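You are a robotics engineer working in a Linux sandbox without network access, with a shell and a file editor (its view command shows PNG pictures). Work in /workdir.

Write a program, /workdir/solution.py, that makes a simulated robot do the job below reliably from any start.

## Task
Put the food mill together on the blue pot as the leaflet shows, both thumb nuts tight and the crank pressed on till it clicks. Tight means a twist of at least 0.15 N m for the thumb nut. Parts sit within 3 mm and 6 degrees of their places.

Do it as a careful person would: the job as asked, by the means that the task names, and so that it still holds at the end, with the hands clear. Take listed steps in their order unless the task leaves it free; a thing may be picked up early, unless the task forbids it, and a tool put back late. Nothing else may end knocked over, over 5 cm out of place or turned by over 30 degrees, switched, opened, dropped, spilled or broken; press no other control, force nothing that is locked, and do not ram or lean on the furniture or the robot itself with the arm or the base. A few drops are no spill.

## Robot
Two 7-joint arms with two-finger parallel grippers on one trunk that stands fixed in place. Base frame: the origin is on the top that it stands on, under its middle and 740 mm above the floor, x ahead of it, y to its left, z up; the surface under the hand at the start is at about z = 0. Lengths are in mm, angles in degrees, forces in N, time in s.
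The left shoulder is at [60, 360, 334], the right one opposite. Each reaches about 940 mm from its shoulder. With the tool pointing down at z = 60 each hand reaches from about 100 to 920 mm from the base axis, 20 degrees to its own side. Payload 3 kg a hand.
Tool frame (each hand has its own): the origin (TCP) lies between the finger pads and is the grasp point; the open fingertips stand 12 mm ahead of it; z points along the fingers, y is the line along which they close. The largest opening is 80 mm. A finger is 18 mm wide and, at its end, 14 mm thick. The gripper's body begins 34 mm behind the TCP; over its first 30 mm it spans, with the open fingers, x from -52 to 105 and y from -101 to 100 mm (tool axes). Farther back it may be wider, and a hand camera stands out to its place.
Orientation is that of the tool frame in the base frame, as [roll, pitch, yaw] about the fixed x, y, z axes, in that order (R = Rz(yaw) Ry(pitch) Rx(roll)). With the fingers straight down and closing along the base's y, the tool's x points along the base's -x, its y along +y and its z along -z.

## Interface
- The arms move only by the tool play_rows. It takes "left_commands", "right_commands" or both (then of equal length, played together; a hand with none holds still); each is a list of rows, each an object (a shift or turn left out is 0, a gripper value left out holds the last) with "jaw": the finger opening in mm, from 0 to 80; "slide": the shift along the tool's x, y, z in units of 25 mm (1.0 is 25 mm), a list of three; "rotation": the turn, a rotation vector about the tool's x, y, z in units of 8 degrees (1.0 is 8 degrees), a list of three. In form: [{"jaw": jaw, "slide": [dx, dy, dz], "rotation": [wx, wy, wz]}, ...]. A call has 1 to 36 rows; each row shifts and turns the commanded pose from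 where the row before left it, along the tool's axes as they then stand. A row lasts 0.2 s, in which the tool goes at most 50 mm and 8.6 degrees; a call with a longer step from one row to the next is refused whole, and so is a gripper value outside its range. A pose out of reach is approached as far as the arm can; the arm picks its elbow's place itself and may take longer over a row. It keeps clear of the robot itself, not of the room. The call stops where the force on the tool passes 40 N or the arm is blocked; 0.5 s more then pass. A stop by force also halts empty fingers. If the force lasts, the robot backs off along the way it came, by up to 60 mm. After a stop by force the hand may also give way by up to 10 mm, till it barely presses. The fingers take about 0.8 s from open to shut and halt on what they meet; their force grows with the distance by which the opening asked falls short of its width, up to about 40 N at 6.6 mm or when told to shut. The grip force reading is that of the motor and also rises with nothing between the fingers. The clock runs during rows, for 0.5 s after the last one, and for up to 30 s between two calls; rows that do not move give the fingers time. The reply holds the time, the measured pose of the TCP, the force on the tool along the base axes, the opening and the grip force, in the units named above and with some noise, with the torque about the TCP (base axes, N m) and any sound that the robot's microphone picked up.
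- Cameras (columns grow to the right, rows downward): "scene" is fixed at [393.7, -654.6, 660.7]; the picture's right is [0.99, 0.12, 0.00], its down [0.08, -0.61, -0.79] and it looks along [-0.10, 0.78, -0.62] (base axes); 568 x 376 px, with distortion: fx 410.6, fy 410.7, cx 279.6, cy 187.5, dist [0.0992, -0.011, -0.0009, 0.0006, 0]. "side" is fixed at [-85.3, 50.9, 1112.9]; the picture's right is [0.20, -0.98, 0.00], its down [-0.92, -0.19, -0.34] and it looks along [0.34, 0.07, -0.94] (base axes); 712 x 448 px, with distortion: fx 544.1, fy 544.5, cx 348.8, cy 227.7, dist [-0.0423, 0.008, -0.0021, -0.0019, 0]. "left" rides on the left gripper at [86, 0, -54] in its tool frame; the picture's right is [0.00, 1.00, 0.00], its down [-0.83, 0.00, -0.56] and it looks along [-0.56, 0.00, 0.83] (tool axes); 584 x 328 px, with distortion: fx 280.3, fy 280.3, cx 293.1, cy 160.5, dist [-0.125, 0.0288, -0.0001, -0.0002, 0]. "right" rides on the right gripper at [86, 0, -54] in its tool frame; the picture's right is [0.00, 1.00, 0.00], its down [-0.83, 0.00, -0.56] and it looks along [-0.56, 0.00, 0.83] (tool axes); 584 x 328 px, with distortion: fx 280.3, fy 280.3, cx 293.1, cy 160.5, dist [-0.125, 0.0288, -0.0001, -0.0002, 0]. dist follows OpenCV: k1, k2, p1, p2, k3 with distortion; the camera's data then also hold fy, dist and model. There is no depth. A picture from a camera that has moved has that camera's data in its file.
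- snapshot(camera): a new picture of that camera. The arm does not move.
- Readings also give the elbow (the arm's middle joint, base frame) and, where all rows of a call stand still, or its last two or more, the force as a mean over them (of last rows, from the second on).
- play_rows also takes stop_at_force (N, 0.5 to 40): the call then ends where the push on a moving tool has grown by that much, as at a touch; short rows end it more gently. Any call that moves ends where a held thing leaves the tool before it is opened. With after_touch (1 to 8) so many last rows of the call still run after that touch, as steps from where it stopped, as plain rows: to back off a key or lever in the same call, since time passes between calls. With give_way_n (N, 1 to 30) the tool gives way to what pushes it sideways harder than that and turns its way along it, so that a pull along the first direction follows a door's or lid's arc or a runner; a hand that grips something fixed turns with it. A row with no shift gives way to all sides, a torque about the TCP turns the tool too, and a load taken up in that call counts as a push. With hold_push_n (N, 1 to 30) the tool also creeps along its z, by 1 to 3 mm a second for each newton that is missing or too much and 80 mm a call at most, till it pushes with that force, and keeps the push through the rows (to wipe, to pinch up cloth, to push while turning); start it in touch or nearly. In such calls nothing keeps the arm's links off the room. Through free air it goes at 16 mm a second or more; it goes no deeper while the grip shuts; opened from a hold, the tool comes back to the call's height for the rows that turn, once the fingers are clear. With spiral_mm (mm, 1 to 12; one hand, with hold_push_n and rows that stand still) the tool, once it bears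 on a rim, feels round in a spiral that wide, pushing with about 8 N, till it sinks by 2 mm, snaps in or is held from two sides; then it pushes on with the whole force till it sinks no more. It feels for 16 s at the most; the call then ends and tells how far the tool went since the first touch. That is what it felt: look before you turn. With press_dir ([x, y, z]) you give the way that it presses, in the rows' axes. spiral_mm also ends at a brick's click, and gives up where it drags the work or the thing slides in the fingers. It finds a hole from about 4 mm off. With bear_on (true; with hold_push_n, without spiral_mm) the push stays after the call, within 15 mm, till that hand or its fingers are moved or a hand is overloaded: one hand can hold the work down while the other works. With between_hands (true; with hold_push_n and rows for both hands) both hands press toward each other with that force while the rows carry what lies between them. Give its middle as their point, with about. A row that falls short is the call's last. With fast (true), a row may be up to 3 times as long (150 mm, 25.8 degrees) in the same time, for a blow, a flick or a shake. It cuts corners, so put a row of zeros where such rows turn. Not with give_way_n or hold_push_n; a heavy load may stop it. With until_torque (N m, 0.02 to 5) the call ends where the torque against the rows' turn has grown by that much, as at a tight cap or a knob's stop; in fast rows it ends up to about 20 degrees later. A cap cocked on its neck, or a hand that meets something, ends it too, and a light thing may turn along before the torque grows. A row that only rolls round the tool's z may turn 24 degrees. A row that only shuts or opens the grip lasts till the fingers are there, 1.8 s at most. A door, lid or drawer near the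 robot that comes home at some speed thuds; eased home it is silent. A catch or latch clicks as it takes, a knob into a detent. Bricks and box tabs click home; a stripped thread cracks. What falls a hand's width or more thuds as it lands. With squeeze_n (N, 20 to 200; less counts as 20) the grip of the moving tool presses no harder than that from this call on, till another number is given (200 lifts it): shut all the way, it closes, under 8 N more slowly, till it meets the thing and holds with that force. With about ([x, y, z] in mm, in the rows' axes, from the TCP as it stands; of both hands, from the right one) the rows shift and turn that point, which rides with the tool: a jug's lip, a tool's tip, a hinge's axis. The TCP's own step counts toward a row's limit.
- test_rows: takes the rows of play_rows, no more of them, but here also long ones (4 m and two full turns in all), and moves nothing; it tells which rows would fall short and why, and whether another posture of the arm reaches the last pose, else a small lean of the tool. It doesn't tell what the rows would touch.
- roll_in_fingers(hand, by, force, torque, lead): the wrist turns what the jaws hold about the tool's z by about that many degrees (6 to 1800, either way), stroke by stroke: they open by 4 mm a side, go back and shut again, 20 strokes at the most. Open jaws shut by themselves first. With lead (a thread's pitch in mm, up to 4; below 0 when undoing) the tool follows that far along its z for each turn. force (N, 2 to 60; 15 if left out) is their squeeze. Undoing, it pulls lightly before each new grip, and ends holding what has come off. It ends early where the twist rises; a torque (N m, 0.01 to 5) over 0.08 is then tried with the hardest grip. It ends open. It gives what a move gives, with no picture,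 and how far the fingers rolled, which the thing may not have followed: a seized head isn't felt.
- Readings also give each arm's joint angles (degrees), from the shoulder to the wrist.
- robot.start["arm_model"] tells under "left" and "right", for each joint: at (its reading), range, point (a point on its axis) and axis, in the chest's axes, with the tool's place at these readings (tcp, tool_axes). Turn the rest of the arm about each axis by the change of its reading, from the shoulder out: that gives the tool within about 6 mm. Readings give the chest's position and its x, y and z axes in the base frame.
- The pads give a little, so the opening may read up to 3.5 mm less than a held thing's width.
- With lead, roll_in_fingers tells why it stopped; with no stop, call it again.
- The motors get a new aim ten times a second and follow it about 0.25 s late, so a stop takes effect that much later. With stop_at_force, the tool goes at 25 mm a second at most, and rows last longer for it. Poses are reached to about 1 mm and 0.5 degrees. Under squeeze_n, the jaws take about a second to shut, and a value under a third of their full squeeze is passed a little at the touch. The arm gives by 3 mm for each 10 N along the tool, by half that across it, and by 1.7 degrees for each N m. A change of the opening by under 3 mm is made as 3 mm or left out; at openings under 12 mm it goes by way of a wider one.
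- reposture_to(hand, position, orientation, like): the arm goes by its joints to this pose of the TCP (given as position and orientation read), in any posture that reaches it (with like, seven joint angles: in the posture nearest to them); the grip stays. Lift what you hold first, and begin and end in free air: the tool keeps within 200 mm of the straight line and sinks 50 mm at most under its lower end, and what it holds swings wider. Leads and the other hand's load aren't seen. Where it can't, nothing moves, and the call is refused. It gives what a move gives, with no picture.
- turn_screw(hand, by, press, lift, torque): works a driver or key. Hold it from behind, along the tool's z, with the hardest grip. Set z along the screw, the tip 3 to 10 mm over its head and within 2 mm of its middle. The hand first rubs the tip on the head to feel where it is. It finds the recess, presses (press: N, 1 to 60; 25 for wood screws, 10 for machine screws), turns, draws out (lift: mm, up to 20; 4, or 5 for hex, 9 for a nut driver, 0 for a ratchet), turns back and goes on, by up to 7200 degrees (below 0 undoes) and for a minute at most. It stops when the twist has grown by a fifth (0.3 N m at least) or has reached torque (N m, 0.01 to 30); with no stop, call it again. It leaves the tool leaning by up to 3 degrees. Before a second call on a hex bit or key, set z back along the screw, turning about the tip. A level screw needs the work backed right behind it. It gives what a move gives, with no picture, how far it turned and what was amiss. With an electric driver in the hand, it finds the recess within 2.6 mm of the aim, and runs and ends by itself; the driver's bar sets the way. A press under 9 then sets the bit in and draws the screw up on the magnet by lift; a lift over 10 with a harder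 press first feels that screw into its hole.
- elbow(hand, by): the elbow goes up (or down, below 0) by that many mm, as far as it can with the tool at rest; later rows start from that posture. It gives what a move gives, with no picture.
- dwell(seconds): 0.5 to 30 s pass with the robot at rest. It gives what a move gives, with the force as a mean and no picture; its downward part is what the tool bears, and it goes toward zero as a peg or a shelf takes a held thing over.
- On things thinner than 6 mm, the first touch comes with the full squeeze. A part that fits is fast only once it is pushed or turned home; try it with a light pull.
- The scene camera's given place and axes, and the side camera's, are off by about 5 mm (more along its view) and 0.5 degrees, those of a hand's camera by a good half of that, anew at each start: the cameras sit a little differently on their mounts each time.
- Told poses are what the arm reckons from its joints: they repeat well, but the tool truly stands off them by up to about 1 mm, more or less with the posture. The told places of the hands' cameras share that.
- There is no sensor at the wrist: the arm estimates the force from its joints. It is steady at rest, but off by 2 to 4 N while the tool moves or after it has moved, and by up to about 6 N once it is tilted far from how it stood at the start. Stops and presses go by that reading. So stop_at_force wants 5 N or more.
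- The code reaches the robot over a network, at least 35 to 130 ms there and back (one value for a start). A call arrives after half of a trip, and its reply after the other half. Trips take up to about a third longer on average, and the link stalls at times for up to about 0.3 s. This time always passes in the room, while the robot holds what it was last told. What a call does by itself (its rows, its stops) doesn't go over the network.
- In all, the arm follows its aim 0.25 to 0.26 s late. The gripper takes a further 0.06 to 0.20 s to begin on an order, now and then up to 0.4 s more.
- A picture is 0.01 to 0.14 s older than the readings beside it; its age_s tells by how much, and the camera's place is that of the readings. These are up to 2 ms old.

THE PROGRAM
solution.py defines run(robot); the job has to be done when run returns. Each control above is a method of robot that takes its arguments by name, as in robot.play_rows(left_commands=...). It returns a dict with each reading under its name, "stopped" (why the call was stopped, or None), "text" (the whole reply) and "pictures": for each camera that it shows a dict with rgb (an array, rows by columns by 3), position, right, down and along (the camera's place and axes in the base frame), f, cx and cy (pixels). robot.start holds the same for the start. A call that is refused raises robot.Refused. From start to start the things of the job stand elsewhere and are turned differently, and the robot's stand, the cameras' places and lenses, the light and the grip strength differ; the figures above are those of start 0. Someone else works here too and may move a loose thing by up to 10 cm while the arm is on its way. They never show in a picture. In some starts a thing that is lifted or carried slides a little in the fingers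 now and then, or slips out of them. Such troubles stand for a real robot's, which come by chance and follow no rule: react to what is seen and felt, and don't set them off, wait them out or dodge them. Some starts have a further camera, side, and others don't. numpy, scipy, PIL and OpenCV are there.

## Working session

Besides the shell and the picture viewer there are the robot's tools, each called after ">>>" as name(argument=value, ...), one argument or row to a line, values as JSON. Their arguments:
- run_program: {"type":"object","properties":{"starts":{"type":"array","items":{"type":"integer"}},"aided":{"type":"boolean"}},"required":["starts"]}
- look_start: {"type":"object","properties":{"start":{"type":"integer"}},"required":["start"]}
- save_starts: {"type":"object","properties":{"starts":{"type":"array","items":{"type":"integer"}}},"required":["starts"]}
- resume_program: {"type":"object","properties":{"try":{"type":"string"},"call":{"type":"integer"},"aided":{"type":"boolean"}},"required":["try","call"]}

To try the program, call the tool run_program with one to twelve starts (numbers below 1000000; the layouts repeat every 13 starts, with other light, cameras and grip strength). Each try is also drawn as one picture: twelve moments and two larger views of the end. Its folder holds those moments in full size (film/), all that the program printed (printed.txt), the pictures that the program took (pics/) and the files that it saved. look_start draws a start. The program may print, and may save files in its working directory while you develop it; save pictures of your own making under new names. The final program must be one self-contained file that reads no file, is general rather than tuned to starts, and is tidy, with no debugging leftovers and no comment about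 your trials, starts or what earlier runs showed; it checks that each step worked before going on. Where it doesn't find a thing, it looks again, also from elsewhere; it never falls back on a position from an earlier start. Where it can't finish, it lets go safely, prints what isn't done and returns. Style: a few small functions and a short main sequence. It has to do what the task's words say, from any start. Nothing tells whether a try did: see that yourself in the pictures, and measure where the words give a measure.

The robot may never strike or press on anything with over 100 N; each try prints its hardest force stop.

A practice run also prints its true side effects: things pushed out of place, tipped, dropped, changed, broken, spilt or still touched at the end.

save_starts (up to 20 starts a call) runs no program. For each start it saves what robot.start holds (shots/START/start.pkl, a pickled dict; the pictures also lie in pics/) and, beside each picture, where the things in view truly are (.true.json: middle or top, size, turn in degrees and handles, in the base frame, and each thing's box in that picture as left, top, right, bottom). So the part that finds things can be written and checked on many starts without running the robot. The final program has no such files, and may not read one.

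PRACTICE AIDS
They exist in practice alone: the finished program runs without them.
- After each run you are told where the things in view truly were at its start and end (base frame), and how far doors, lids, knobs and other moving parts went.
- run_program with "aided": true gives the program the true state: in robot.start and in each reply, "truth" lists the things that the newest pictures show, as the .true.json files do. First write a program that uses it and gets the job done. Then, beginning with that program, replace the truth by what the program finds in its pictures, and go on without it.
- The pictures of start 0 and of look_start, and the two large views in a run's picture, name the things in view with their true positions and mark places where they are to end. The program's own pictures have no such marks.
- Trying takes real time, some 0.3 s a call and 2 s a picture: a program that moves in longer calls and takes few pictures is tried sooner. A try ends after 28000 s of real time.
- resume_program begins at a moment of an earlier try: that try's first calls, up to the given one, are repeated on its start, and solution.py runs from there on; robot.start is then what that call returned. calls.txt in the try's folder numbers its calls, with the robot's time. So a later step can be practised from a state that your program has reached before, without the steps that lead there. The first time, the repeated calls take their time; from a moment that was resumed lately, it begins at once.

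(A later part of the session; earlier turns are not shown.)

```bash
cd /workdir && wc -l src/* && cat src/a_geometry.py src/b_shapes.py
```

```text
  100 src/a_geometry.py
  136 src/b_shapes.py
  137 src/c_vision.py
  113 src/d_search.py
  193 src/e_arm.py
  133 src/f_scene.py
  163 src/g_plan.py
  298 src/h_job.py
 1273 total
"""Assembles the food mill on the blue pot, as the leaflet shows.

Every part has a small 3-D model. The hand cameras find the parts by fitting
these models to their pictures, a planner picks an arm and a grip that reach both
the part and its place, and each step is checked by touch and by sight.
Lengths are in mm, angles in degrees, poses are 4 x 4 matrices in the base frame.
"""
import itertools
from collections import namedtuple

import cv2
import numpy as np
from scipy import ndimage
from scipy.spatial import cKDTree
from scipy.spatial.transform import Rotation


class Setback(Exception):
    """A move didn't work out; the step can be tried again after a new look."""


# ---------------------------------------------------------------- poses

DOWN = np.diag([-1.0, 1.0, -1.0, 1.0])


def posed(shifts, rotations):
    poses = np.tile(np.eye(4), (*shifts.shape[:-1], 1, 1))
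    poses[..., :3, :3] = rotations.as_matrix().reshape(*shifts.shape, 3)
    poses[..., :3, 3] = shifts
    return poses


def frame(x=0.0, y=0.0, z=0.0, yaw=0.0, pitch=0.0, roll=0.0):
    values = np.stack(np.broadcast_arrays(x, y, z, yaw, pitch, roll), -1)
    return posed(values[..., :3], Rotation.from_euler("ZYX", values.reshape(-1, 6)[:, 3:], True))


def twist(vectors):
    """Poses from shifts and rotation vectors, six numbers each."""
    return posed(vectors[..., :3], Rotation.from_rotvec(vectors.reshape(-1, 6)[:, 3:], True))


def untwist(poses):
    turns = Rotation.from_matrix(poses.reshape(-1, 4, 4)[:, :3, :3]).as_rotvec(True)
    return np.concatenate([poses[..., :3, 3], turns.reshape(*poses.shape[:-2], 3)], -1)


def inverse(pose):
    return np.linalg.inv(pose)


def apply(pose, points):
    return points @ pose[..., :3, :3].swapaxes(-1, -2) + pose[..., None, :3, 3]


def unit(vectors):
    return vectors / (np.linalg.norm(vectors, axis=-1, keepdims=True) + 1e-12)


def raised(poses, height):
    return frame(z=height) @ poses


def backed(tools, distance):
    return tools @ frame(z=np.negative(distance))


def gap(a, b):
    """Distance and angle between poses."""
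    step = untwist(inverse(a) @ b)
    return np.linalg.norm(step[..., :3], axis=-1), np.linalg.norm(step[..., 3:], axis=-1)


def ramp(values, low, high):
    return np.clip((values - low) / (high - low), 0, 1)


def wrap(angle):
    return (angle + 180) % 360 - 180


def bearing(vector):
    return np.degrees(np.arctan2(vector[..., 1], vector[..., 0]))


def tilt(pose):
    return np.degrees(np.arccos(np.clip(pose[..., 2, 2], -1, 1)))


def levelled(pose, rests):
    """The pose as it would be on the nearest of the rests."""
    rest = min(rests, key=lambda rest: np.linalg.norm((rest - pose)[2] * (20, 20, 20, 1)))
    return frame(*pose[:2, 3], 0, bearing(pose[:3, :3] @ rest[0, :3])) @ rest


def line(start, end, step, turn=7.0):
    """Poses from start (left out) to end, at most step mm and turn degrees apart."""
    count = int(max(np.divide(gap(start, end), (step, turn)))) + 1
    return start @ twist(np.linspace(0, untwist(inverse(start) @ end), count + 1)[1:])


# ---------------------------------------------------------------- shapes

def skin(grid):
    """The quads between neighbouring points of a grid."""
    corners = grid[:-1, :-1], grid[1:, :-1], grid[1:, 1:], grid[:-1, 1:]
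    return np.stack(corners, 2).reshape(-1, 4, 3)


def lathe(*profile, x=0.0, y=0.0):
    """A round solid from its outline: (radius, height) points, anticlockwise."""
    r, z = np.array(profile + profile[:1], float).T
    turn = np.linspace(0, 2 * np.pi, 73 if r.max() > 40 else 33)[:, None]
    return skin(np.stack([x + r * np.cos(turn), y + r * np.sin(turn), z + 0 * turn], -1))


def rod(radius, low, high, x=0.0, y=0.0):
    return lathe((0, low), (radius, low), (radius, high), (0, high), x=x, y=y)


def slab(top, under):
    """A solid from its top face, anticlockwise, and the way to its under face."""
    top = np.array(top, float)
    walls = skin(np.stack([top + under, top], 1)[[0, 1, 2, 3, 0]])
    return np.concatenate([walls, [top, (top + under)[::-1]]])


def box(x0, x1, y0, y1, z0, z1):
    return slab([(x0, y0, z1), (x1, y0, z1), (x1, y1, z1), (x0, y1, z1)], (0, 0, z0 - z1))


def around(count, *solids):
    """The solids, repeated evenly round the z axis."""
    return [apply(frame(yaw=360 * i / count), s) for i in range(count) for s in solids]


def thinned(points, spacing):
    return points[np.unique(points // spacing, axis=0, return_index=True)[1]]


def scatter(solid, spacing):
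    """Points spread over the faces of a solid."""
    points = []
    for a, b, c, d in solid:
        counts = np.linalg.norm([b - a, d - a], axis=1) * 1.5 // spacing + 2
        s, t = np.mgrid[0:1:counts[0] * 1j, 0:1:counts[1] * 1j].reshape(2, -1, 1)
        points.append((a + s * (b - a)) * (1 - t) + (d + s * (c - d)) * t)
    return thinned(np.concatenate(points), spacing)


def sample(clouds):
    """About 90 points, the same number from each cloud."""
    chance = np.random.default_rng(0)
    return np.concatenate([chance.choice(cloud, 90 // len(clouds)) for cloud in clouds])


class Shape:
    """A rigid body: faces, the edges that a camera may see, and points on its surface.

    The first `painted` solids have the colour that gives the body away. It looks the
    same after 1 / `symmetry` of a turn, and rests on the table at the (pitch, roll)
    pairs in `rests`, the upright one first.
    """

    def __init__(self, solids, colour="any", painted=1, symmetry=360, rests=((0, 0),)):
        self.solids, self.colour, self.symmetry = solids, colour, symmetry
        faces = np.concatenate(solids)
        normals = unit(np.cross(faces[:, 2] - faces[:, 0], faces[:, 3] - faces[:, 1]))
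        real = np.linalg.norm(normals, axis=1) > 0.5
        self.faces, self.normals = faces[real], normals[real]
        clouds = [scatter(solid, 4) for solid in solids]
        self.points = np.concatenate(clouds)
        self.samples, self.painted = sample(clouds), sample(clouds[:painted])
        turned = [frame(pitch=pitch, roll=roll) for pitch, roll in rests]
        self.rests = [raised(t, -apply(t, faces)[..., 2].min()) for t in turned]
        self.trace_edges()

    def trace_edges(self):
        """Cut the edges into short pieces, each with the normals of its two faces."""
        starts, ends = self.faces.reshape(-1, 3), np.roll(self.faces, -1, 1).reshape(-1, 3)
        twin = cKDTree(np.c_[starts, ends]).query(np.c_[ends, starts])[1]
        counts = np.ceil(np.linalg.norm(ends - starts, axis=1) / 4 - 1e-6).astype(int)
        counts[twin <= np.arange(len(twin))] = 0
        edge = np.repeat(np.arange(len(counts)), counts)
        self.pieces = (ends - starts)[edge] / counts[edge, None]
        order = np.arange(len(edge)) - (np.cumsum(counts) - counts)[edge]
        self.middles = starts[edge] + self.pieces * (order[:, None] + 0.5)
        self.sides = self.normals[edge // 4], self.normals[twin[edge] // 4]
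        self.sharp = (self.sides[0] * self.sides[1]).sum(1) < 0.75


def finger(gap):
    """The pad, tip and shank of the finger that stands `gap` mm from the hand's middle."""
    shank = [(9.7, 21.7, -30), (9.7, 30.8, -30), (9.7, 14.8, -5.52), (9.7, 8, -5.52)]
    solids = (box(-8.6, 8.6, 0, 9.34, -5.5, 9.7), box(-8.6, 8.6, 9.36, 14.4, -5.5, 9.7),
              slab(shank, (-19.4, 0, 0)))
    return [solid + (0, gap, 0) for solid in solids]


POT = Shape([lathe((82.3, 0), (82.3, 90), (78.5, 90), (78.5, 6), (0, 6), (0, 0)),
             *around(2, box(-27, 27, 106.5, 113.5, 64, 69), box(20, 27, 80, 106.4, 64, 69),
                     box(-27, -20, 80, 106.4, 64, 69))], "blue", symmetry=2)
BOWL = Shape([*around(2, box(-9.5, 9.5, 95, 132.5, 58, 69)),
              lathe((43, 0), (53, 0), (53, 4), (86, 73), (88.4, 73), (88.4, 75), (84.1, 75),
                    (48.8, 3), (43, 3)),
              *around(2, box(87, 110.3, -11.5, 11.5, 71, 75), rod(2.9, 75, 95, x=98)),
              *around(4, apply(frame(yaw=45), box(68, 94.2, -7.1, 7.1, 30, 34)))],
             "red", painted=2, symmetry=2)
DISC = Shape([lathe((3.1, 0), (48.4, 0), (48.4, 3), (8.6, 3), (8.6, 19), (4.5, 19), (3.1, 17))],
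             "grey")
PADDLE = Shape([lathe((0, 5), (2.5, 5), (2.5, 16), (7, 16), (7, 50.5), (3.75, 50.5),
                      (3.75, 92.5), (2.5, 92.5), (2.5, 104.5), (0, 104.5)),
                *around(3, slab([(10.8, -1.8, 2), (45.6, -6.4, 2), (41.3, 22.4, 20),
                                 (11.2, 4.2, 20)], (0, 1.7, -2)))],
               "grey", 4, symmetry=3, rests=((0, 0), (12, -110)))
SPACER = Shape([lathe((4.15, 0), (8.75, 0), (8.75, 16.5), (5.2, 16.5), (4.15, 15))], "grey",
               rests=((0, 0), (90, 0)))
BAR = Shape([box(-112, 112, -12, 12, 0, 8), rod(4.8, 8, 8.05),
             *around(2, rod(3.9, 8, 8.05, x=98))], symmetry=2)
BAR.rests.append(frame(z=14))
BAR_REST = Shape([box(-65, 65, -8, 8, 0, 6), *around(2, box(40, 50, -30, 30, 0, 14))])
NUT = Shape([lathe((3.6, 0), (10, 0), (10, 4), (12.7, 4), (12.7, 16), (3.6, 16))], "dark",
            rests=((0, 0), (90, 0)))
CRANK = Shape([lathe((0, 5), (7, 5), (11.1, 13), (11.1, 34), (7, 39), (0, 39), x=58.3),
               lathe((3.85, 0), (8.7, 0), (8.7, 17), (7, 19.3), (0, 19.3), (0, 2)),
               box(7, 68.3, -5.2, 5.2, 0.3, 5)], "red", symmetry=1,
              rests=((0, 0), (-2, 91), (-2, -91), (-19, 180)))
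FULL_POT = Shape([*POT.solids, *(solid + (0, 0, 60) for solid in BOWL.solids)], "blue", symmetry=2)
LEAFLET = Shape([slab([(-210, -96, 5), (210, -96, 5), (210, 56, 265), (-210, 56, 265)], (0, 1, -1)),
                 box(-210, 210, -93, 96, 0, 2)], "grey", symmetry=1)
FINGER, OPEN_JAWS = Shape(finger(0)), Shape(around(2, *finger(40)))
STAND = Shape([rod(52, 0, 55), box(-100, 58, -30, 30, 55, 115), rod(20, 115, 700),
               *(solid + (60, y, 0) for y in (-360, 360) for solid in (
                   lathe((0, 0), (78, 0), (64, 140), (64, 400), (0, 400)),
                   box(-155, -10, -96, 96, 0, 20), box(-155, -10, -70, 70, 20, 100)))])
```

```bash
cd /workdir && cat src/c_vision.py src/d_search.py
```

```text
# ---------------------------------------------------------------- vision

FOCAL, CANVAS = 280.0, (720, 420)
LENS = np.array([[FOCAL, 0, CANVAS[0] / 2], [0, FOCAL, CANVAS[1] / 2], [0, 0, 1]])


def edge_keys(pixels, directions):
    """Pixels with their edges' directions, as points for a nearest-neighbour search."""
    double = 2 * np.arctan2(directions[..., 1], directions[..., 0])
    return np.concatenate([pixels, 2.5 * np.stack([np.cos(double), np.sin(double)], -1)], -1)


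class View:
    """A picture, freed of distortion, with its camera's pose and the edges in it."""

    def __init__(self, picture, pose, in_front=()):
        lens = np.array([[picture["f"], 0, picture["cx"]], [0, picture["fy"], picture["cy"]],
                         [0, 0, 1]])
        maps = cv2.initUndistortRectifyMap(lens, np.array(picture["dist"]), None, LENS, CANVAS,
                                           cv2.CV_32FC1)
        rgb = np.asarray(picture["rgb"], np.float32)
        self.rgb = cv2.remap(rgb, *maps, cv2.INTER_CUBIC, borderMode=cv2.BORDER_REPLICATE)
        inner = np.pad(np.ones(np.subtract(rgb.shape[:2], 4), np.uint8), 2)
        self.valid = cv2.remap(inner, *maps, cv2.INTER_NEAREST)
        self.pose, self.in_front = pose, list(in_front)
        self.edges = cKDTree(self.find_edges())

    def find_edges(self):
        smooth = cv2.GaussianBlur(np.sqrt(self.rgb.clip(0) + 40) * 200, (0, 0), 0.6)
        slopes = np.stack([cv2.Sobel(smooth, -1, 1, 0), cv2.Sobel(smooth, -1, 0, 1)])
        strength = np.sqrt((slopes ** 2).sum((0, 3)))
        steepest = (slopes ** 2).sum(0).argmax(-1)[None, ..., None]
        across = unit(np.moveaxis(np.take_along_axis(slopes, steepest, 3)[..., 0], 0, -1))
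        dx, dy = (across * strength[..., None]).astype(np.int16).transpose(2, 0, 1).copy()
        rows, columns = np.nonzero(cv2.Canny(dx, dy, 550, 900, L2gradient=True) & self.valid)
        pixels, across = np.c_[columns, rows], across[rows, columns]
        step = across / np.abs(across).max(1, keepdims=True)
        low, top, high = (ndimage.map_coordinates(strength, (pixels + k * step).T[::-1], order=1)
                          for k in (-1, 0, 1))
        peak = np.clip((high - low) / np.maximum(4 * top - 2 * low - 2 * high, 1), -0.6, 0.6)
        return edge_keys(pixels + peak[:, None] * step, across[:, ::-1] * (-1, 1))

    def project(self, points):
        local = apply(inverse(self.pose), points)
        return FOCAL * local[..., :2] / np.maximum(local[..., 2:], 1) + LENS[:2, 2]

    def shows(self, points):
        columns, rows = np.clip(self.project(points), 0, np.subtract(CANVAS, 1)).astype(int).T
        return self.valid[rows, columns] > 0

    def hidden(self, points, bodies):
        """Which of the points lie behind a face of the bodies, given as (shape, pose)."""
        hidden = np.zeros(len(points), bool)
        for shape, pose in bodies:
            eye = apply(inverse(pose), self.pose[None, :3, 3])
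            rays, faces = apply(inverse(pose), points) - eye, shape.faces - eye
            depth = (faces[:, 0] * shape.normals).sum(1)
            faces, normals, depth = faces[depth < 0], shape.normals[depth < 0], depth[depth < 0]
            ways, middles = unit(rays), unit(faces.mean(1))
            cones = np.einsum("fkc,fc->fk", unit(faces), middles).min(1)
            ray, face = np.nonzero(ways @ middles.T >= cones)
            walls = np.cross(faces, np.roll(faces, -1, 1))[face]
            within = (np.einsum("rkc,rc->rk", walls, ways[ray]) <= 1e-6).all(1)
            behind = ((rays - ways)[ray] * normals[face]).sum(1) < depth[face]
            hidden[ray[within & behind]] = True
        return hidden

    def outline(self, shape, pose, others):
        """The edge pieces of a shape that show here, in its own frame, and their weights."""
        sight = shape.middles - apply(inverse(pose), self.pose[None, :3, 3])
        first, second = ((sight * side).sum(1) < 0 for side in shape.sides)
        chosen = np.flatnonzero((first != second) | (first & shape.sharp))
        chosen = chosen[self.shows(apply(pose, shape.middles[chosen]))]
        bodies = [(shape, pose), *others, *self.in_front]
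        chosen = chosen[~self.hidden(apply(pose, shape.middles[chosen]), bodies)]
        middles, pieces = shape.middles[chosen], shape.pieces[chosen]
        lengths = np.linalg.norm(self.trace(pose, middles, pieces)[1], axis=1)
        return middles, pieces, lengths * np.where((first != second)[chosen], 1, 0.5)

    def trace(self, poses, middles, pieces):
        pixels = self.project(apply(poses, middles))
        return pixels, self.project(apply(poses, middles + pieces)) - pixels

    def support(self, poses, middles, pieces, weights, slack):
        """For each pose, how much of an outline lies on edges of the picture."""
        keys = edge_keys(*self.trace(poses, middles, pieces))
        misses = self.edges.query(keys, distance_upper_bound=3 * slack)[0]
        return np.exp(-0.5 * (misses / slack) ** 2) @ weights


def refine(shape, views, others, pivot, start, change, spread):
    """Pull a pose onto the pictures' edges; returns it with the share that agrees."""
    stiffness = np.diag(1 / np.square(spread))
    pose = pivot @ twist(change) @ start
    for i, slack in enumerate([4, 3, 3, 2, 2, 1.5, 1.5, 1, 1, 1, 1, 1]):
        if i % 6 == 0:
            outlines = [view.outline(shape, pose, others) for view in views]
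        matrix, pull = stiffness.copy(), -stiffness @ change
        for view, (middles, pieces, weights) in zip(views, outlines):
            pixels, along = view.trace(pose, middles, pieces)
            misses, nearest = view.edges.query(edge_keys(pixels, along))
            across = unit(along[:, ::-1] * (1, -1))
            errors = ((view.edges.data[nearest, :2] - pixels) * across).sum(1)
            depth = apply(inverse(view.pose) @ pose, middles)[:, 2:]
            push = np.c_[FOCAL * across, ((LENS[:2, 2] - pixels) * across).sum(1)] / depth
            push = push @ view.pose[:3, :3].T @ pivot[:3, :3]
            lever = apply(inverse(pivot) @ pose, middles) - change[:3]
            effect = np.c_[push, np.radians(np.cross(lever, push))]
            trust = 0.3 * weights * np.exp(-0.5 * (misses / slack) ** 2)
            matrix += effect.T * trust @ effect
            pull += effect.T * trust @ errors
        change = change + np.linalg.solve(matrix, pull)
        pose = pivot @ twist(change) @ start
    agreed = sum(v.support(pose, *outline, 1.5) for v, outline in zip(views, outlines))
    doubt = 0.002 * np.sum((change / spread) ** 2)
    return pose, agreed / (sum(outline[2].sum() for outline in outlines) + 20) - doubt


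def fit(shape, pose, views, others, spread, pivot=None):
    """The pose near the given one that best matches the pictures, and how well (0 to 1).

    `spread` is the likely error: three shifts and three turns, in the pivot's frame.
    """
    pivot = frame(*pose[:3, 3]) if pivot is None else pivot
    start = inverse(pivot) @ pose
    changes = np.random.default_rng(0).normal(size=(400, 6)) * spread
    poses = pivot @ twist(changes) @ start
    ratings = np.zeros(len(poses))
    for view in views:
        outline = view.outline(shape, pose, others)
        stride = len(outline[0]) // 120 + 1
        ratings += stride * view.support(poses, *(a[::stride] for a in outline), 3)
    fits = [refine(shape, views, others, pivot, start, change, spread)
            for change in [np.zeros(6), *changes[np.argsort(-ratings)[:3]]]]
    return max(fits, key=lambda found: found[1])


# ---------------------------------------------------------------- searching the table

CELL, LEVEL, CORNER, CELLS = 4.0, 8.0, np.array([-200.0, -1000.0]), (340, 500)


def colours(view):
    """How far each pixel has a colour, judged against the wooden top; "any" is all but wood."""
    tones = np.log(view.rgb.clip(0) + 8)
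    wooden = (-np.diff(tones) > (0.08, 0.15)).all(-1) & (view.valid > 0)
    tones -= np.median(tones[wooden], 0) if wooden.mean() > 0.03 else np.log([180, 143, 96])
    light, cold, red = tones.mean(-1), tones[..., 2] - tones[..., 0], tones[..., 0] - tones[..., 1]
    pale, blue, dark = ramp(cold, 0.2, 0.45), ramp(cold, 0.85, 1.2), ramp(-light, 0.3, 0.7)
    return {"any": np.max([pale, ramp(-light, 0.55, 1.0), ramp(abs(red), 0.25, 0.45)], 0), "blue": blue,
            "red": ramp(red, 0.4, 0.7), "dark": dark * pale, "grey": pale * (1 - blue) * (1 - dark)}


def uncovered(view, bodies):
    """The pixels that none of the bodies cover."""
    mask = view.valid.copy()
    for shape, pose in [*bodies, *view.in_front]:
        faces = apply(pose, shape.faces)
        ahead = (apply(inverse(view.pose), faces)[..., 2] > 20).all(1)
        for face in view.project(faces[ahead]).round().astype(np.int32):
            cv2.fillConvexPoly(mask, face, 0)
    return cv2.erode(mask, np.ones((7, 7), np.uint8))


def cells_to_pixels(view, height):
    plane = [[0, CELL, CORNER[0]], [CELL, 0, CORNER[1]], [0, 0, height], [0, 0, 1]]
    return LENS @ inverse(view.pose)[:3] @ plane


def evidence(views, colour, bodies, table, top):
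    """For each cell over the table: how much it shows as not wood, and in the colour."""
    sums = np.zeros((int(top / LEVEL + 1.5), *CELLS, 3), np.float32)
    for view in views:
        cues = colours(view)
        backed = cv2.warpPerspective(table.astype(np.uint8), cells_to_pixels(view, 0), CANVAS)
        image = np.dstack([cues["any"], cues[colour], backed]).astype(np.float32)
        image *= (backed * uncovered(view, bodies))[..., None]
        for level, layer in enumerate(sums):
            layer += cv2.warpPerspective(image, cells_to_pixels(view, level * LEVEL), CELLS[::-1],
                                         flags=cv2.INTER_LINEAR | cv2.WARP_INVERSE_MAP)
    return (sums[..., :2] + (0.1, 0)) / (sums[..., 2:] + 0.3)


def table_top(views):
    """The cells of the wooden top."""
    wood = (evidence(views, "any", [], np.ones(CELLS), 0)[0, ..., 0] < 0.2).astype(np.uint8)
    patches = ndimage.label(cv2.morphologyEx(wood, cv2.MORPH_OPEN, np.ones((7, 7))))[0]
    largest = np.bincount(patches[patches > 0], minlength=2).argmax()
    hull = cv2.convexHull(np.argwhere(patches.T == largest).astype(np.int32))
    return cv2.fillConvexPoly(np.zeros(CELLS, np.uint8), hull, 1) > 0


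def probes(shape, rest):
    """Points of a resting shape, points of its colour, and points of bare table round it."""
    ground = np.mgrid[-240:240:4, -240:240:4, 0:1].reshape(3, -1).T
    shadow = cKDTree(apply(rest, shape.points) * (1, 1, 0))
    bare = sample([ground[abs(shadow.query(ground, distance_upper_bound=20)[0] - 12) < 4]])
    groups = apply(rest, shape.samples), apply(rest, shape.painted), bare
    return [group[group[:, 2] < 140] for group in groups]


def cells_of(points):
    cells = ((points[..., :2] - CORNER) / CELL).round().astype(int)
    return tuple(np.moveaxis(np.clip(cells, 0, np.subtract(CELLS, 1)), -1, 0))


def guesses(shape, views, bodies, table):
    """Places of a shape on the table with their ratings by colour, the likeliest first."""
    groups = [probes(shape, rest) for rest in shape.rests]
    cubes = evidence(views, shape.colour, bodies, table, np.vstack(sum(groups, []))[:, 2].max())
    free = table & (ndimage.maximum_filter(cubes[..., 0].max(0), 7) > 0.4)
    for other, pose in bodies:
        points = apply(pose, other.points)
        free[cells_of(points[points[:, 2] < 30])] = False
    cells, strides = np.argwhere(free), np.array([CELLS[1], 1, np.prod(CELLS)])
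    origins, solid, coloured = cells @ strides[:2], cubes[..., 0] ** 2, cubes[..., 1].copy()
    ratings, poses = [], []
    for rest, group in zip(shape.rests, groups):
        for turn in frame(yaw=np.arange(0, 360 // shape.symmetry if tilt(rest) < 1 else 360, 6)):
            steps = [(apply(turn, g) / (CELL, CELL, LEVEL)).round() @ strides for g in group]
            body, painted, bare = (
                cube.take(origins + step.astype(int)[:, None], mode="clip").mean(0)
                for cube, step in zip((solid, coloured, solid), steps))
            best = np.argsort(bare - body - painted / 2)[:200]
            ratings.append((body + painted / 2 - bare)[best] - 0.1 * (tilt(rest) > 1))
            poses.append(frame(*(CORNER + CELL * cells[best]).T) @ turn @ rest)
    ratings, poses = np.concatenate(ratings), np.concatenate(poses)
    while len(ratings):
        best = poses[ratings.argmax()]
        yield ratings.max(), best
        distances, angles = gap(best, poses)
        near = (distances < 20) & (np.linalg.norm((poses - best)[:, 2, :3], axis=1) < 0.1)
        ratings, poses = (ratings - 0.08 * near)[~near | (angles > 20)], poses[~near | (angles > 20)]


def search(shape, views, bodies, table, last):
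    """Where a shape rests on the table, among the known bodies; None if it isn't seen."""
    found, hints = [], [] if last is None else [(0.7, levelled(last, shape.rests))]
    for rating, pose in [*hints, *itertools.islice(guesses(shape, views, bodies, table), 12)]:
        middle = apply(pose, shape.points).mean(0, keepdims=True)
        clear = [v for v in views if (v.shows(middle) & ~v.hidden(middle, bodies + v.in_front))]
        clear.sort(key=lambda view: np.linalg.norm(view.pose[:3, 3] - middle))
        pose, score = fit(shape, pose, clear[:4], bodies, (3, 3, 1, 0.5, 0.5, 3))
        found.append((score + rating / 2, score, pose))
        if len(found) >= 4 and max(item[1] for item in found) > 0.7:
            break
    merit, score, pose = max(found, key=lambda item: item[0], default=(0, 0, None))
    return pose if merit > 0.75 and score > 0.45 else None
```

```bash
cd /workdir && cat src/e_arm.py src/f_scene.py
```

```text
# ---------------------------------------------------------------- arms

def balls(x0, x1, y0, y1, z0, z1, radius):
    """Balls (x, y, z, radius) that fill a box."""
    axes = [np.unique(np.linspace(low + radius, high - radius, int((high - low) / radius / 1.5) + 1))
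            for low, high in ((x0, x1), (y0, y1), (z0, z1))]
    return np.stack(np.meshgrid(*axes, radius), -1).reshape(-1, 4)


FINGER_BALLS = np.vstack([balls(-9, 9, 0, 15, -6, 12, 5), balls(-10, 10, 8, 28, -34, -6, 8)])
HAND_BALLS = np.vstack([
    balls(-20, 20, -103, 103, -48, -34, 7), balls(-20, 20, -103, 103, -112, -38, 20),
    balls(-53, -25, -17, 17, -82, -44, 10), balls(76, 110, -14, 14, -82, -48, 10),
    balls(20, 84, -10, 10, -96, -68, 10), balls(-20, 20, -94, 94, -152, -112, 20),
    balls(-52, 52, -52, 52, -260, -100, 52)])


class Arm:
    """One arm: its readings, its kinematics and its camera."""

    def __init__(self, robot, name):
        self.robot, self.name, self.side = robot, name, 1 if name == "left" else -1
        self.load, self.clicked = None, False
        self.read(robot.start)
        model, chest = robot.start["arm_model"][name], robot.start["chest position"]
        self.zero, self.limits = np.array(model["at"]), np.array(model["range"])
        self.pivots, self.axes = np.add(model["point"], chest), unit(np.array(model["axis"]))
        self.tool = frame(*np.add(model["tcp"], chest))
        self.tool[:3, :3] = np.transpose(model["tool_axes"])
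        self.foot = self.pivots[0] * (1, 1, 0)
        self.home = self.station(60, 450, 0)
        self.mount = frame(86, 0, -54, pitch=-34.2) @ frame(yaw=90)

    def read(self, reply):
        roll, pitch, yaw = reply[self.name + "_orientation"]
        self.pose = frame(*reply[self.name + "_position"], yaw, pitch, roll)
        self.joints = np.array(reply[self.name + "_joint angles"])
        self.opening = reply[self.name + "_opening"]
        self.torque = reply[self.name + "_ft_torque"][2]
        self.clicked |= "snap" in str(reply.get("heard"))

    # -- moving

    def rows(self, poses):
        steps = untwist(inverse(np.array([self.pose, *poses[:-1]])) @ poses)
        return [{"slide": (s[:3] / 25).tolist(), "rotation": (s[3:] / 8).tolist()} for s in steps]

    def play(self, rows, **options):
        """Play the rows; returns why they were stopped, if they were."""
        reply = self.robot.play_rows(**{self.name + "_commands": rows}, **options)
        self.read(reply)
        if self.load and (self.opening < 0.8 or "left the tool" in str(reply["stopped"])):
            dropped, self.load = self.load, None
            dropped.put(None)
            raise Setback(f"the {dropped.name} slipped out of the fingers")
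        return reply["stopped"]

    def follow(self, poses):
        for first in range(0, len(poses), 36):
            stopped = self.play(self.rows(poses[first:first + 36]))
            if stopped:
                raise Setback(f"the {self.name} arm was stopped: {stopped}")
        if np.greater(gap(self.pose, poses[-1]), (5, 3)).any():
            raise Setback(f"the {self.name} arm fell short")

    def move(self, goal, step=20):
        self.follow(line(self.pose, goal, step))

    def settle(self, goal):
        """Move, then take out what friction leaves of the error."""
        for _ in range(3):
            self.move(goal, 10)
            if np.hypot(*(goal - self.pose)[:2, 3]) < 0.3:
                break

    def feel(self, goal, step=2, force=6):
        """Move slowly toward the goal; returns whether a touch ended the move."""
        poses = line(self.pose, goal, step)
        return any(self.play(self.rows(poses[first:first + 36]), stop_at_force=force)
                   for first in range(0, len(poses), 36))

    def jaws(self, opening):
        if opening > 0:
            self.load = None
        self.play([{"jaw": min(opening, 80)}] * 2)

    def swing(self, goal):
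        """Go by the joints from one overhead pose to another, ending with the elbow up."""
        count = int(abs(self.polar(goal) - self.polar(self.pose))[0] / 70) + 1
        for tool, like in zip(*self.overhead(self.sweep(self.pose, goal, count))):
            angles = Rotation.from_matrix(tool[:3, :3]).as_euler("xyz", True)
            self.read(self.robot.reposture_to(hand=self.name, position=tool[:3, 3].tolist(),
                                              orientation=angles.tolist(), like=like.tolist()))
        if gap(self.pose, goal)[0] > 5:
            raise Setback(f"the {self.name} arm was stopped overhead")

    # -- seeing

    def snap(self):
        return self.robot.snapshot(camera=self.name)["pictures"][self.name]

    def look(self):
        fingers = self.pose @ frame(yaw=[0, 180]) @ frame(y=self.opening / 2)
        return View(self.snap(), self.pose @ self.mount, [(FINGER, pose) for pose in fingers])

    def calibrate(self, pictures):
        """Find the camera's true mount from the open fingers, which stay put in its pictures."""
        blend = dict(pictures[0], rgb=np.mean([picture["rgb"] for picture in pictures], 0))
        seen, score = fit(OPEN_JAWS, np.eye(4), [View(blend, self.mount)], [],
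                          (2, 2, 3.5, 0.2, 0.2, 0.2), self.mount)
        if score > 0.45:
            self.mount = inverse(seen) @ self.mount

    # -- kinematics

    def station(self, outward, distance, lean, spin=0):
        """A tool pose high over the table, at a bearing to the arm's own side."""
        values = np.broadcast_arrays(outward * self.side, distance, 380, spin * self.side, lean, 0)
        return self.unpolar(np.stack(values, -1))

    def polar(self, tool):
        """Bearing, distance and height from the arm's foot; the tool's spin, lean and roll."""
        offset = tool[..., :3, 3] - self.foot
        angles = Rotation.from_matrix((tool @ DOWN)[..., :3, :3]).as_euler("ZYX", True)
        spin = wrap(angles[..., 0] - bearing(offset) + 45 * self.side) - 45 * self.side
        return np.stack([bearing(offset), np.hypot(*offset.T[:2]), offset[..., 2], spin,
                         *angles.T[1:]], -1)

    def unpolar(self, values):
        toward, distance, height, spin, lean, roll = np.moveaxis(values, -1, 0)
        return (frame(*self.foot, toward) @ frame(distance, 0, height, spin, lean, roll)) @ DOWN

    def sweep(self, start, end, count=None):
        """Poses that swing round the arm's foot from start (left out) to end."""
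        a, b = self.polar(start), self.polar(end)
        if count is None:
            span = abs(b - a)
            way = np.linalg.norm([np.radians(span[0]) * max(a[1], b[1]), *span[1:3]])
            count = int(max(way / 35, np.linalg.norm([span[0] + span[3], *span[4:]]) / 7)) + 1
        return self.unpolar(np.linspace(a, b, count + 1)[1:])

    def overhead(self, tools):
        """Poses above everything on the table, near the tool poses, and their joint angles."""
        outward, spin = (self.polar(tools) * self.side).T[[0, 3]]
        outward, spin = np.clip(outward, -65, 70), np.clip(spin, -195, 105)
        joints = np.stack(np.broadcast_arrays(-outward, -19, 0, 132, 0, 67, spin), -1)
        return self.station(outward, 450, 0, spin), joints

    def climb(self):
        """Legs that lead overhead when nothing is known about the way."""
        back = backed(self.pose, 40)
        high = raised(back, np.clip(380 - back[2, 3], 0, 200))
        return line(self.pose, back, 10), line(back, high, 30), self.sweep(high, self.overhead(high)[0])

    def chain(self, joints):
        """The tool's pose, and the joints' points and axes, for rows of joint angles."""
        link, pivots, axes = np.eye(4), [], []
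        for pivot, axis, angle in zip(self.pivots, self.axes, (joints - self.zero).T):
            turn = twist(angle[:, None] * np.r_[0, 0, 0, axis])
            turn[:, :3, 3] = pivot - turn[:, :3, :3] @ pivot
            link = link @ turn
            pivots.append(link[:, :3] @ np.r_[pivot, 1])
            axes.append(link[:, :3, :3] @ axis)
        return link @ self.tool, np.stack(pivots, 1), np.stack(axes, 1)

    def solve(self, joints, goals):
        """The joint angles that the arm comes to on small steps to the goals, one for each row."""
        for _ in range(2):
            tools, pivots, axes = self.chain(joints)
            error = np.c_[(goals - tools)[:, :3, 3] / 300,
                          np.radians(untwist(goals @ inverse(tools))[:, 3:])]
            effect = np.dstack([np.cross(axes, tools[:, None, :3, 3] - pivots) / 300, axes])
            damped = effect.swapaxes(1, 2) @ effect + 1e-3 * np.eye(6)
            step = (effect @ np.linalg.solve(damped, error[..., None]))[..., 0]
            joints = joints + np.degrees(step).clip(-25, 25)
        return joints

    def hand_balls(self, opening):
        finger = FINGER_BALLS + (0, opening / 2, 0, 0)
        return np.vstack([HAND_BALLS, finger, finger * (1, -1, 1, 1)])

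    def posture(self, joints, goals):
        """For each row of joint angles: its strain (infinite if the goal is missed), and
        the centres of balls that stand for the forearm and wrist."""
        tools, pivots, axes = self.chain(joints)
        spare = np.minimum(joints - self.limits[:, 0], self.limits[:, 1] - joints)
        spare[:, 3] = np.minimum(spare[:, 3], joints[:, 3] - 35)
        good = (gap(tools, goals)[0] < 3) & (spare.min(1) > 2)
        forearm = np.linspace(pivots[:, 3], pivots[:, 4], 6, axis=1)
        wrist = pivots[:, 4:5] + axes[:, 5:6] * np.array([[-75], [75]])
        return np.where(good, (ramp(spare, 30, 0) ** 2).sum(1), np.inf), np.hstack([forearm, wrist])


# ---------------------------------------------------------------- the scene

# A seat lies at `point` of its base, at any of `turns` even turns. The part meets its
# `mate` `mouth` mm above the seat and is let go `drop` mm above it.
Seat = namedtuple("Seat", "base mate point turns mouth drop")
ANY_SIDE = range(0, 360, 10)
SURVEY = [(40, 380, 42), (5, 380, 42), (-30, 380, 42), (-65, 380, 42),
          (-50, 570, 12), (-20, 570, 12), (10, 570, 12), (40, 570, 12)]
ON_TABLE, ON_POT, IN_BOWL = (3, 3, 1, 0.5, 0.5, 3), (2, 2, 1, 0.4, 0.4, 1.5), (1, 1, 0.2, 0.3, 0.3, 4)


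class Thing:
    """Lies on the table, sits on another thing or rides in a hand (its carrier).

    The jaws hold it, `width` apart, at one of its `grips`: a point and the sides to come from.
    """

    def __init__(self, name, shape, width=None, grips=(), seat=None):
        self.name, self.shape, self.width, self.grips, self.seat = name, shape, width, grips, seat
        self.put(None)

    @property
    def pose(self):
        if self.carrier is None:
            return self.local
        return None if self.carrier.pose is None else self.carrier.pose @ self.local

    @property
    def seated(self):
        return isinstance(self.carrier, Thing)

    @property
    def height(self):
        """Of its seat, over the table."""
        return self.seat.point[2] + self.seat.base.height if self.seat else 0

    def put(self, pose, carrier=None):
        self.carrier = carrier
        self.local = pose if carrier is None else inverse(carrier.pose) @ pose

    def places(self):
        """The poses that it may take on its seat."""
        base, turns = self.seat.base.pose, np.arange(0, 360, 360 / self.seat.turns)
        middle = apply(base, np.array([self.seat.point]))[0]
        return frame(*middle, bearing(base[:3, 0]) + turns)


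class Scene:
    """The two arms and what is known about the things on the table."""

    def __init__(self, robot):
        self.arms = [Arm(robot, "left"), Arm(robot, "right")]
        self.chance, self.surveys, self.table = np.random.default_rng(0), 0, None
        self.leaflet, self.pot = Thing("leaflet", LEAFLET), Thing("pot", POT)
        self.bar_rest = Thing("bar rest", BAR_REST)
        bowl = Thing("bowl", BOWL, 22, [((0, y, 66), (90, -90)) for y in (-106, 106)],
                     Seat(self.pot, None, (0, 0, 60), 2, 35, 0))
        disc = Thing("sieve disc", DISC, 17, [((0, 0, 23), ANY_SIDE)],
                     Seat(bowl, None, (0, 0, 3), 12, 19, 19))
        paddle = Thing("paddle", PADDLE, 8, [((0, 0, 82), ANY_SIDE)],
                       Seat(bowl, disc, (0, 0, 7), 6, 10, 0))
        spacer = Thing("spacer", SPACER, 17, [((0, 0, 13), ANY_SIDE)],
                       Seat(bowl, paddle, (0, 0, 58), 12, 54, 13))
        bar = Thing("cross bar", BAR, 24, [((0, 0, 12), (0, 180))],
                    Seat(bowl, paddle, (0, 0, 75), 2, 37, 0))
        nuts = [Thing("thumb nut", NUT, 25, [((0, 0, z), ANY_SIDE) for z in (14, 19)],
                      Seat(bowl, None, (x, 0, 89), 12, 6, 0)) for x in (98, -98)]
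        crank = Thing("crank", CRANK, 19, [((0, 0, 18), ANY_SIDE), ((58.3, 0, 27), ANY_SIDE)],
                      Seat(bowl, paddle, (0, 0, 101), 2, 11, 0))
        self.bowl, self.disc, self.paddle, self.spacer = bowl, disc, paddle, spacer
        self.bar, self.nuts, self.crank = bar, nuts, crank
        self.things = [self.leaflet, self.pot, bowl, disc, bar, crank, paddle, *nuts, spacer]

    def bodies(self, without=None):
        things = [t for t in [*self.things, self.bar_rest] if t is not without and t.pose is not None]
        return [(STAND, np.eye(4))] + [(thing.shape, thing.pose) for thing in things]

    def obstacles(self, without=None):
        return cKDTree(np.vstack([apply(pose, shape.points) for shape, pose in self.bodies(without)]))

    def look_around(self):
        """Pictures of the table from both hands, from new viewpoints each time."""
        views = []
        for arm in self.arms:
            shots = []
            for station in SURVEY:
                aside = self.chance.uniform(-1, 1, 3) * (12, 20, 8) * (self.surveys > 0)
                arm.follow(arm.sweep(arm.pose, arm.station(*station + aside)))
                shots.append((arm.snap(), arm.pose))
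            arm.follow(arm.sweep(arm.pose, arm.home))
            arm.swing(arm.home)
            if not self.surveys:
                arm.calibrate([picture for picture, _ in shots])
            views += [View(picture, tool @ arm.mount, [(OPEN_JAWS, tool)]) for picture, tool in shots]
        self.surveys += 1
        return views

    def survey(self):
        """Find all loose things anew, looking up to three times."""
        views, loose = [], {thing: thing.pose for thing in self.things if not thing.seated}
        for _ in range(3):
            views += self.look_around()
            self.table = table_top(views)
            for thing in loose:
                thing.put(None)
            for thing, last in loose.items():
                shape = FULL_POT if thing is self.pot and self.bowl.seated else thing.shape
                thing.put(search(shape, views, self.bodies(), self.table, last))
            if all(thing.pose is not None for thing in loose):
                break
        if self.bar.pose is not None and 7 < self.bar.pose[2, 3] < 21:
            self.bar_rest.put(raised(self.bar.pose, -14))

    def track(self, thing, views, spread, needed=True):
        """Update a thing's pose from pictures that may show it where it was."""
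        rests = [frame(z=thing.height)] if thing.seated else thing.shape.rests
        pose, score = fit(thing.shape, levelled(thing.pose, rests), views, self.bodies(thing), spread)
        if score > 0.4:
            thing.put(pose, thing.carrier)
        elif needed:
            raise Setback(f"the {thing.name} isn't where it was")

    def track_load(self, arm, view):
        """Update the pose of the thing in the fingers, where it may have slid."""
        part = arm.load
        firm, slid = (fit(part.shape, part.pose, [view], self.bodies(part), spread, arm.pose)
                      for spread in ((0.7, 0.15, 0.7, 0.5, 2, 1), (2, 0.2, 3, 0.5, 5, 2)))
        pose, score = slid if slid[1] > firm[1] + 0.05 else firm
        if score < 0.3:
            raise Setback(f"the {part.name} has shifted in the fingers")
        part.put(pose, arm)
```

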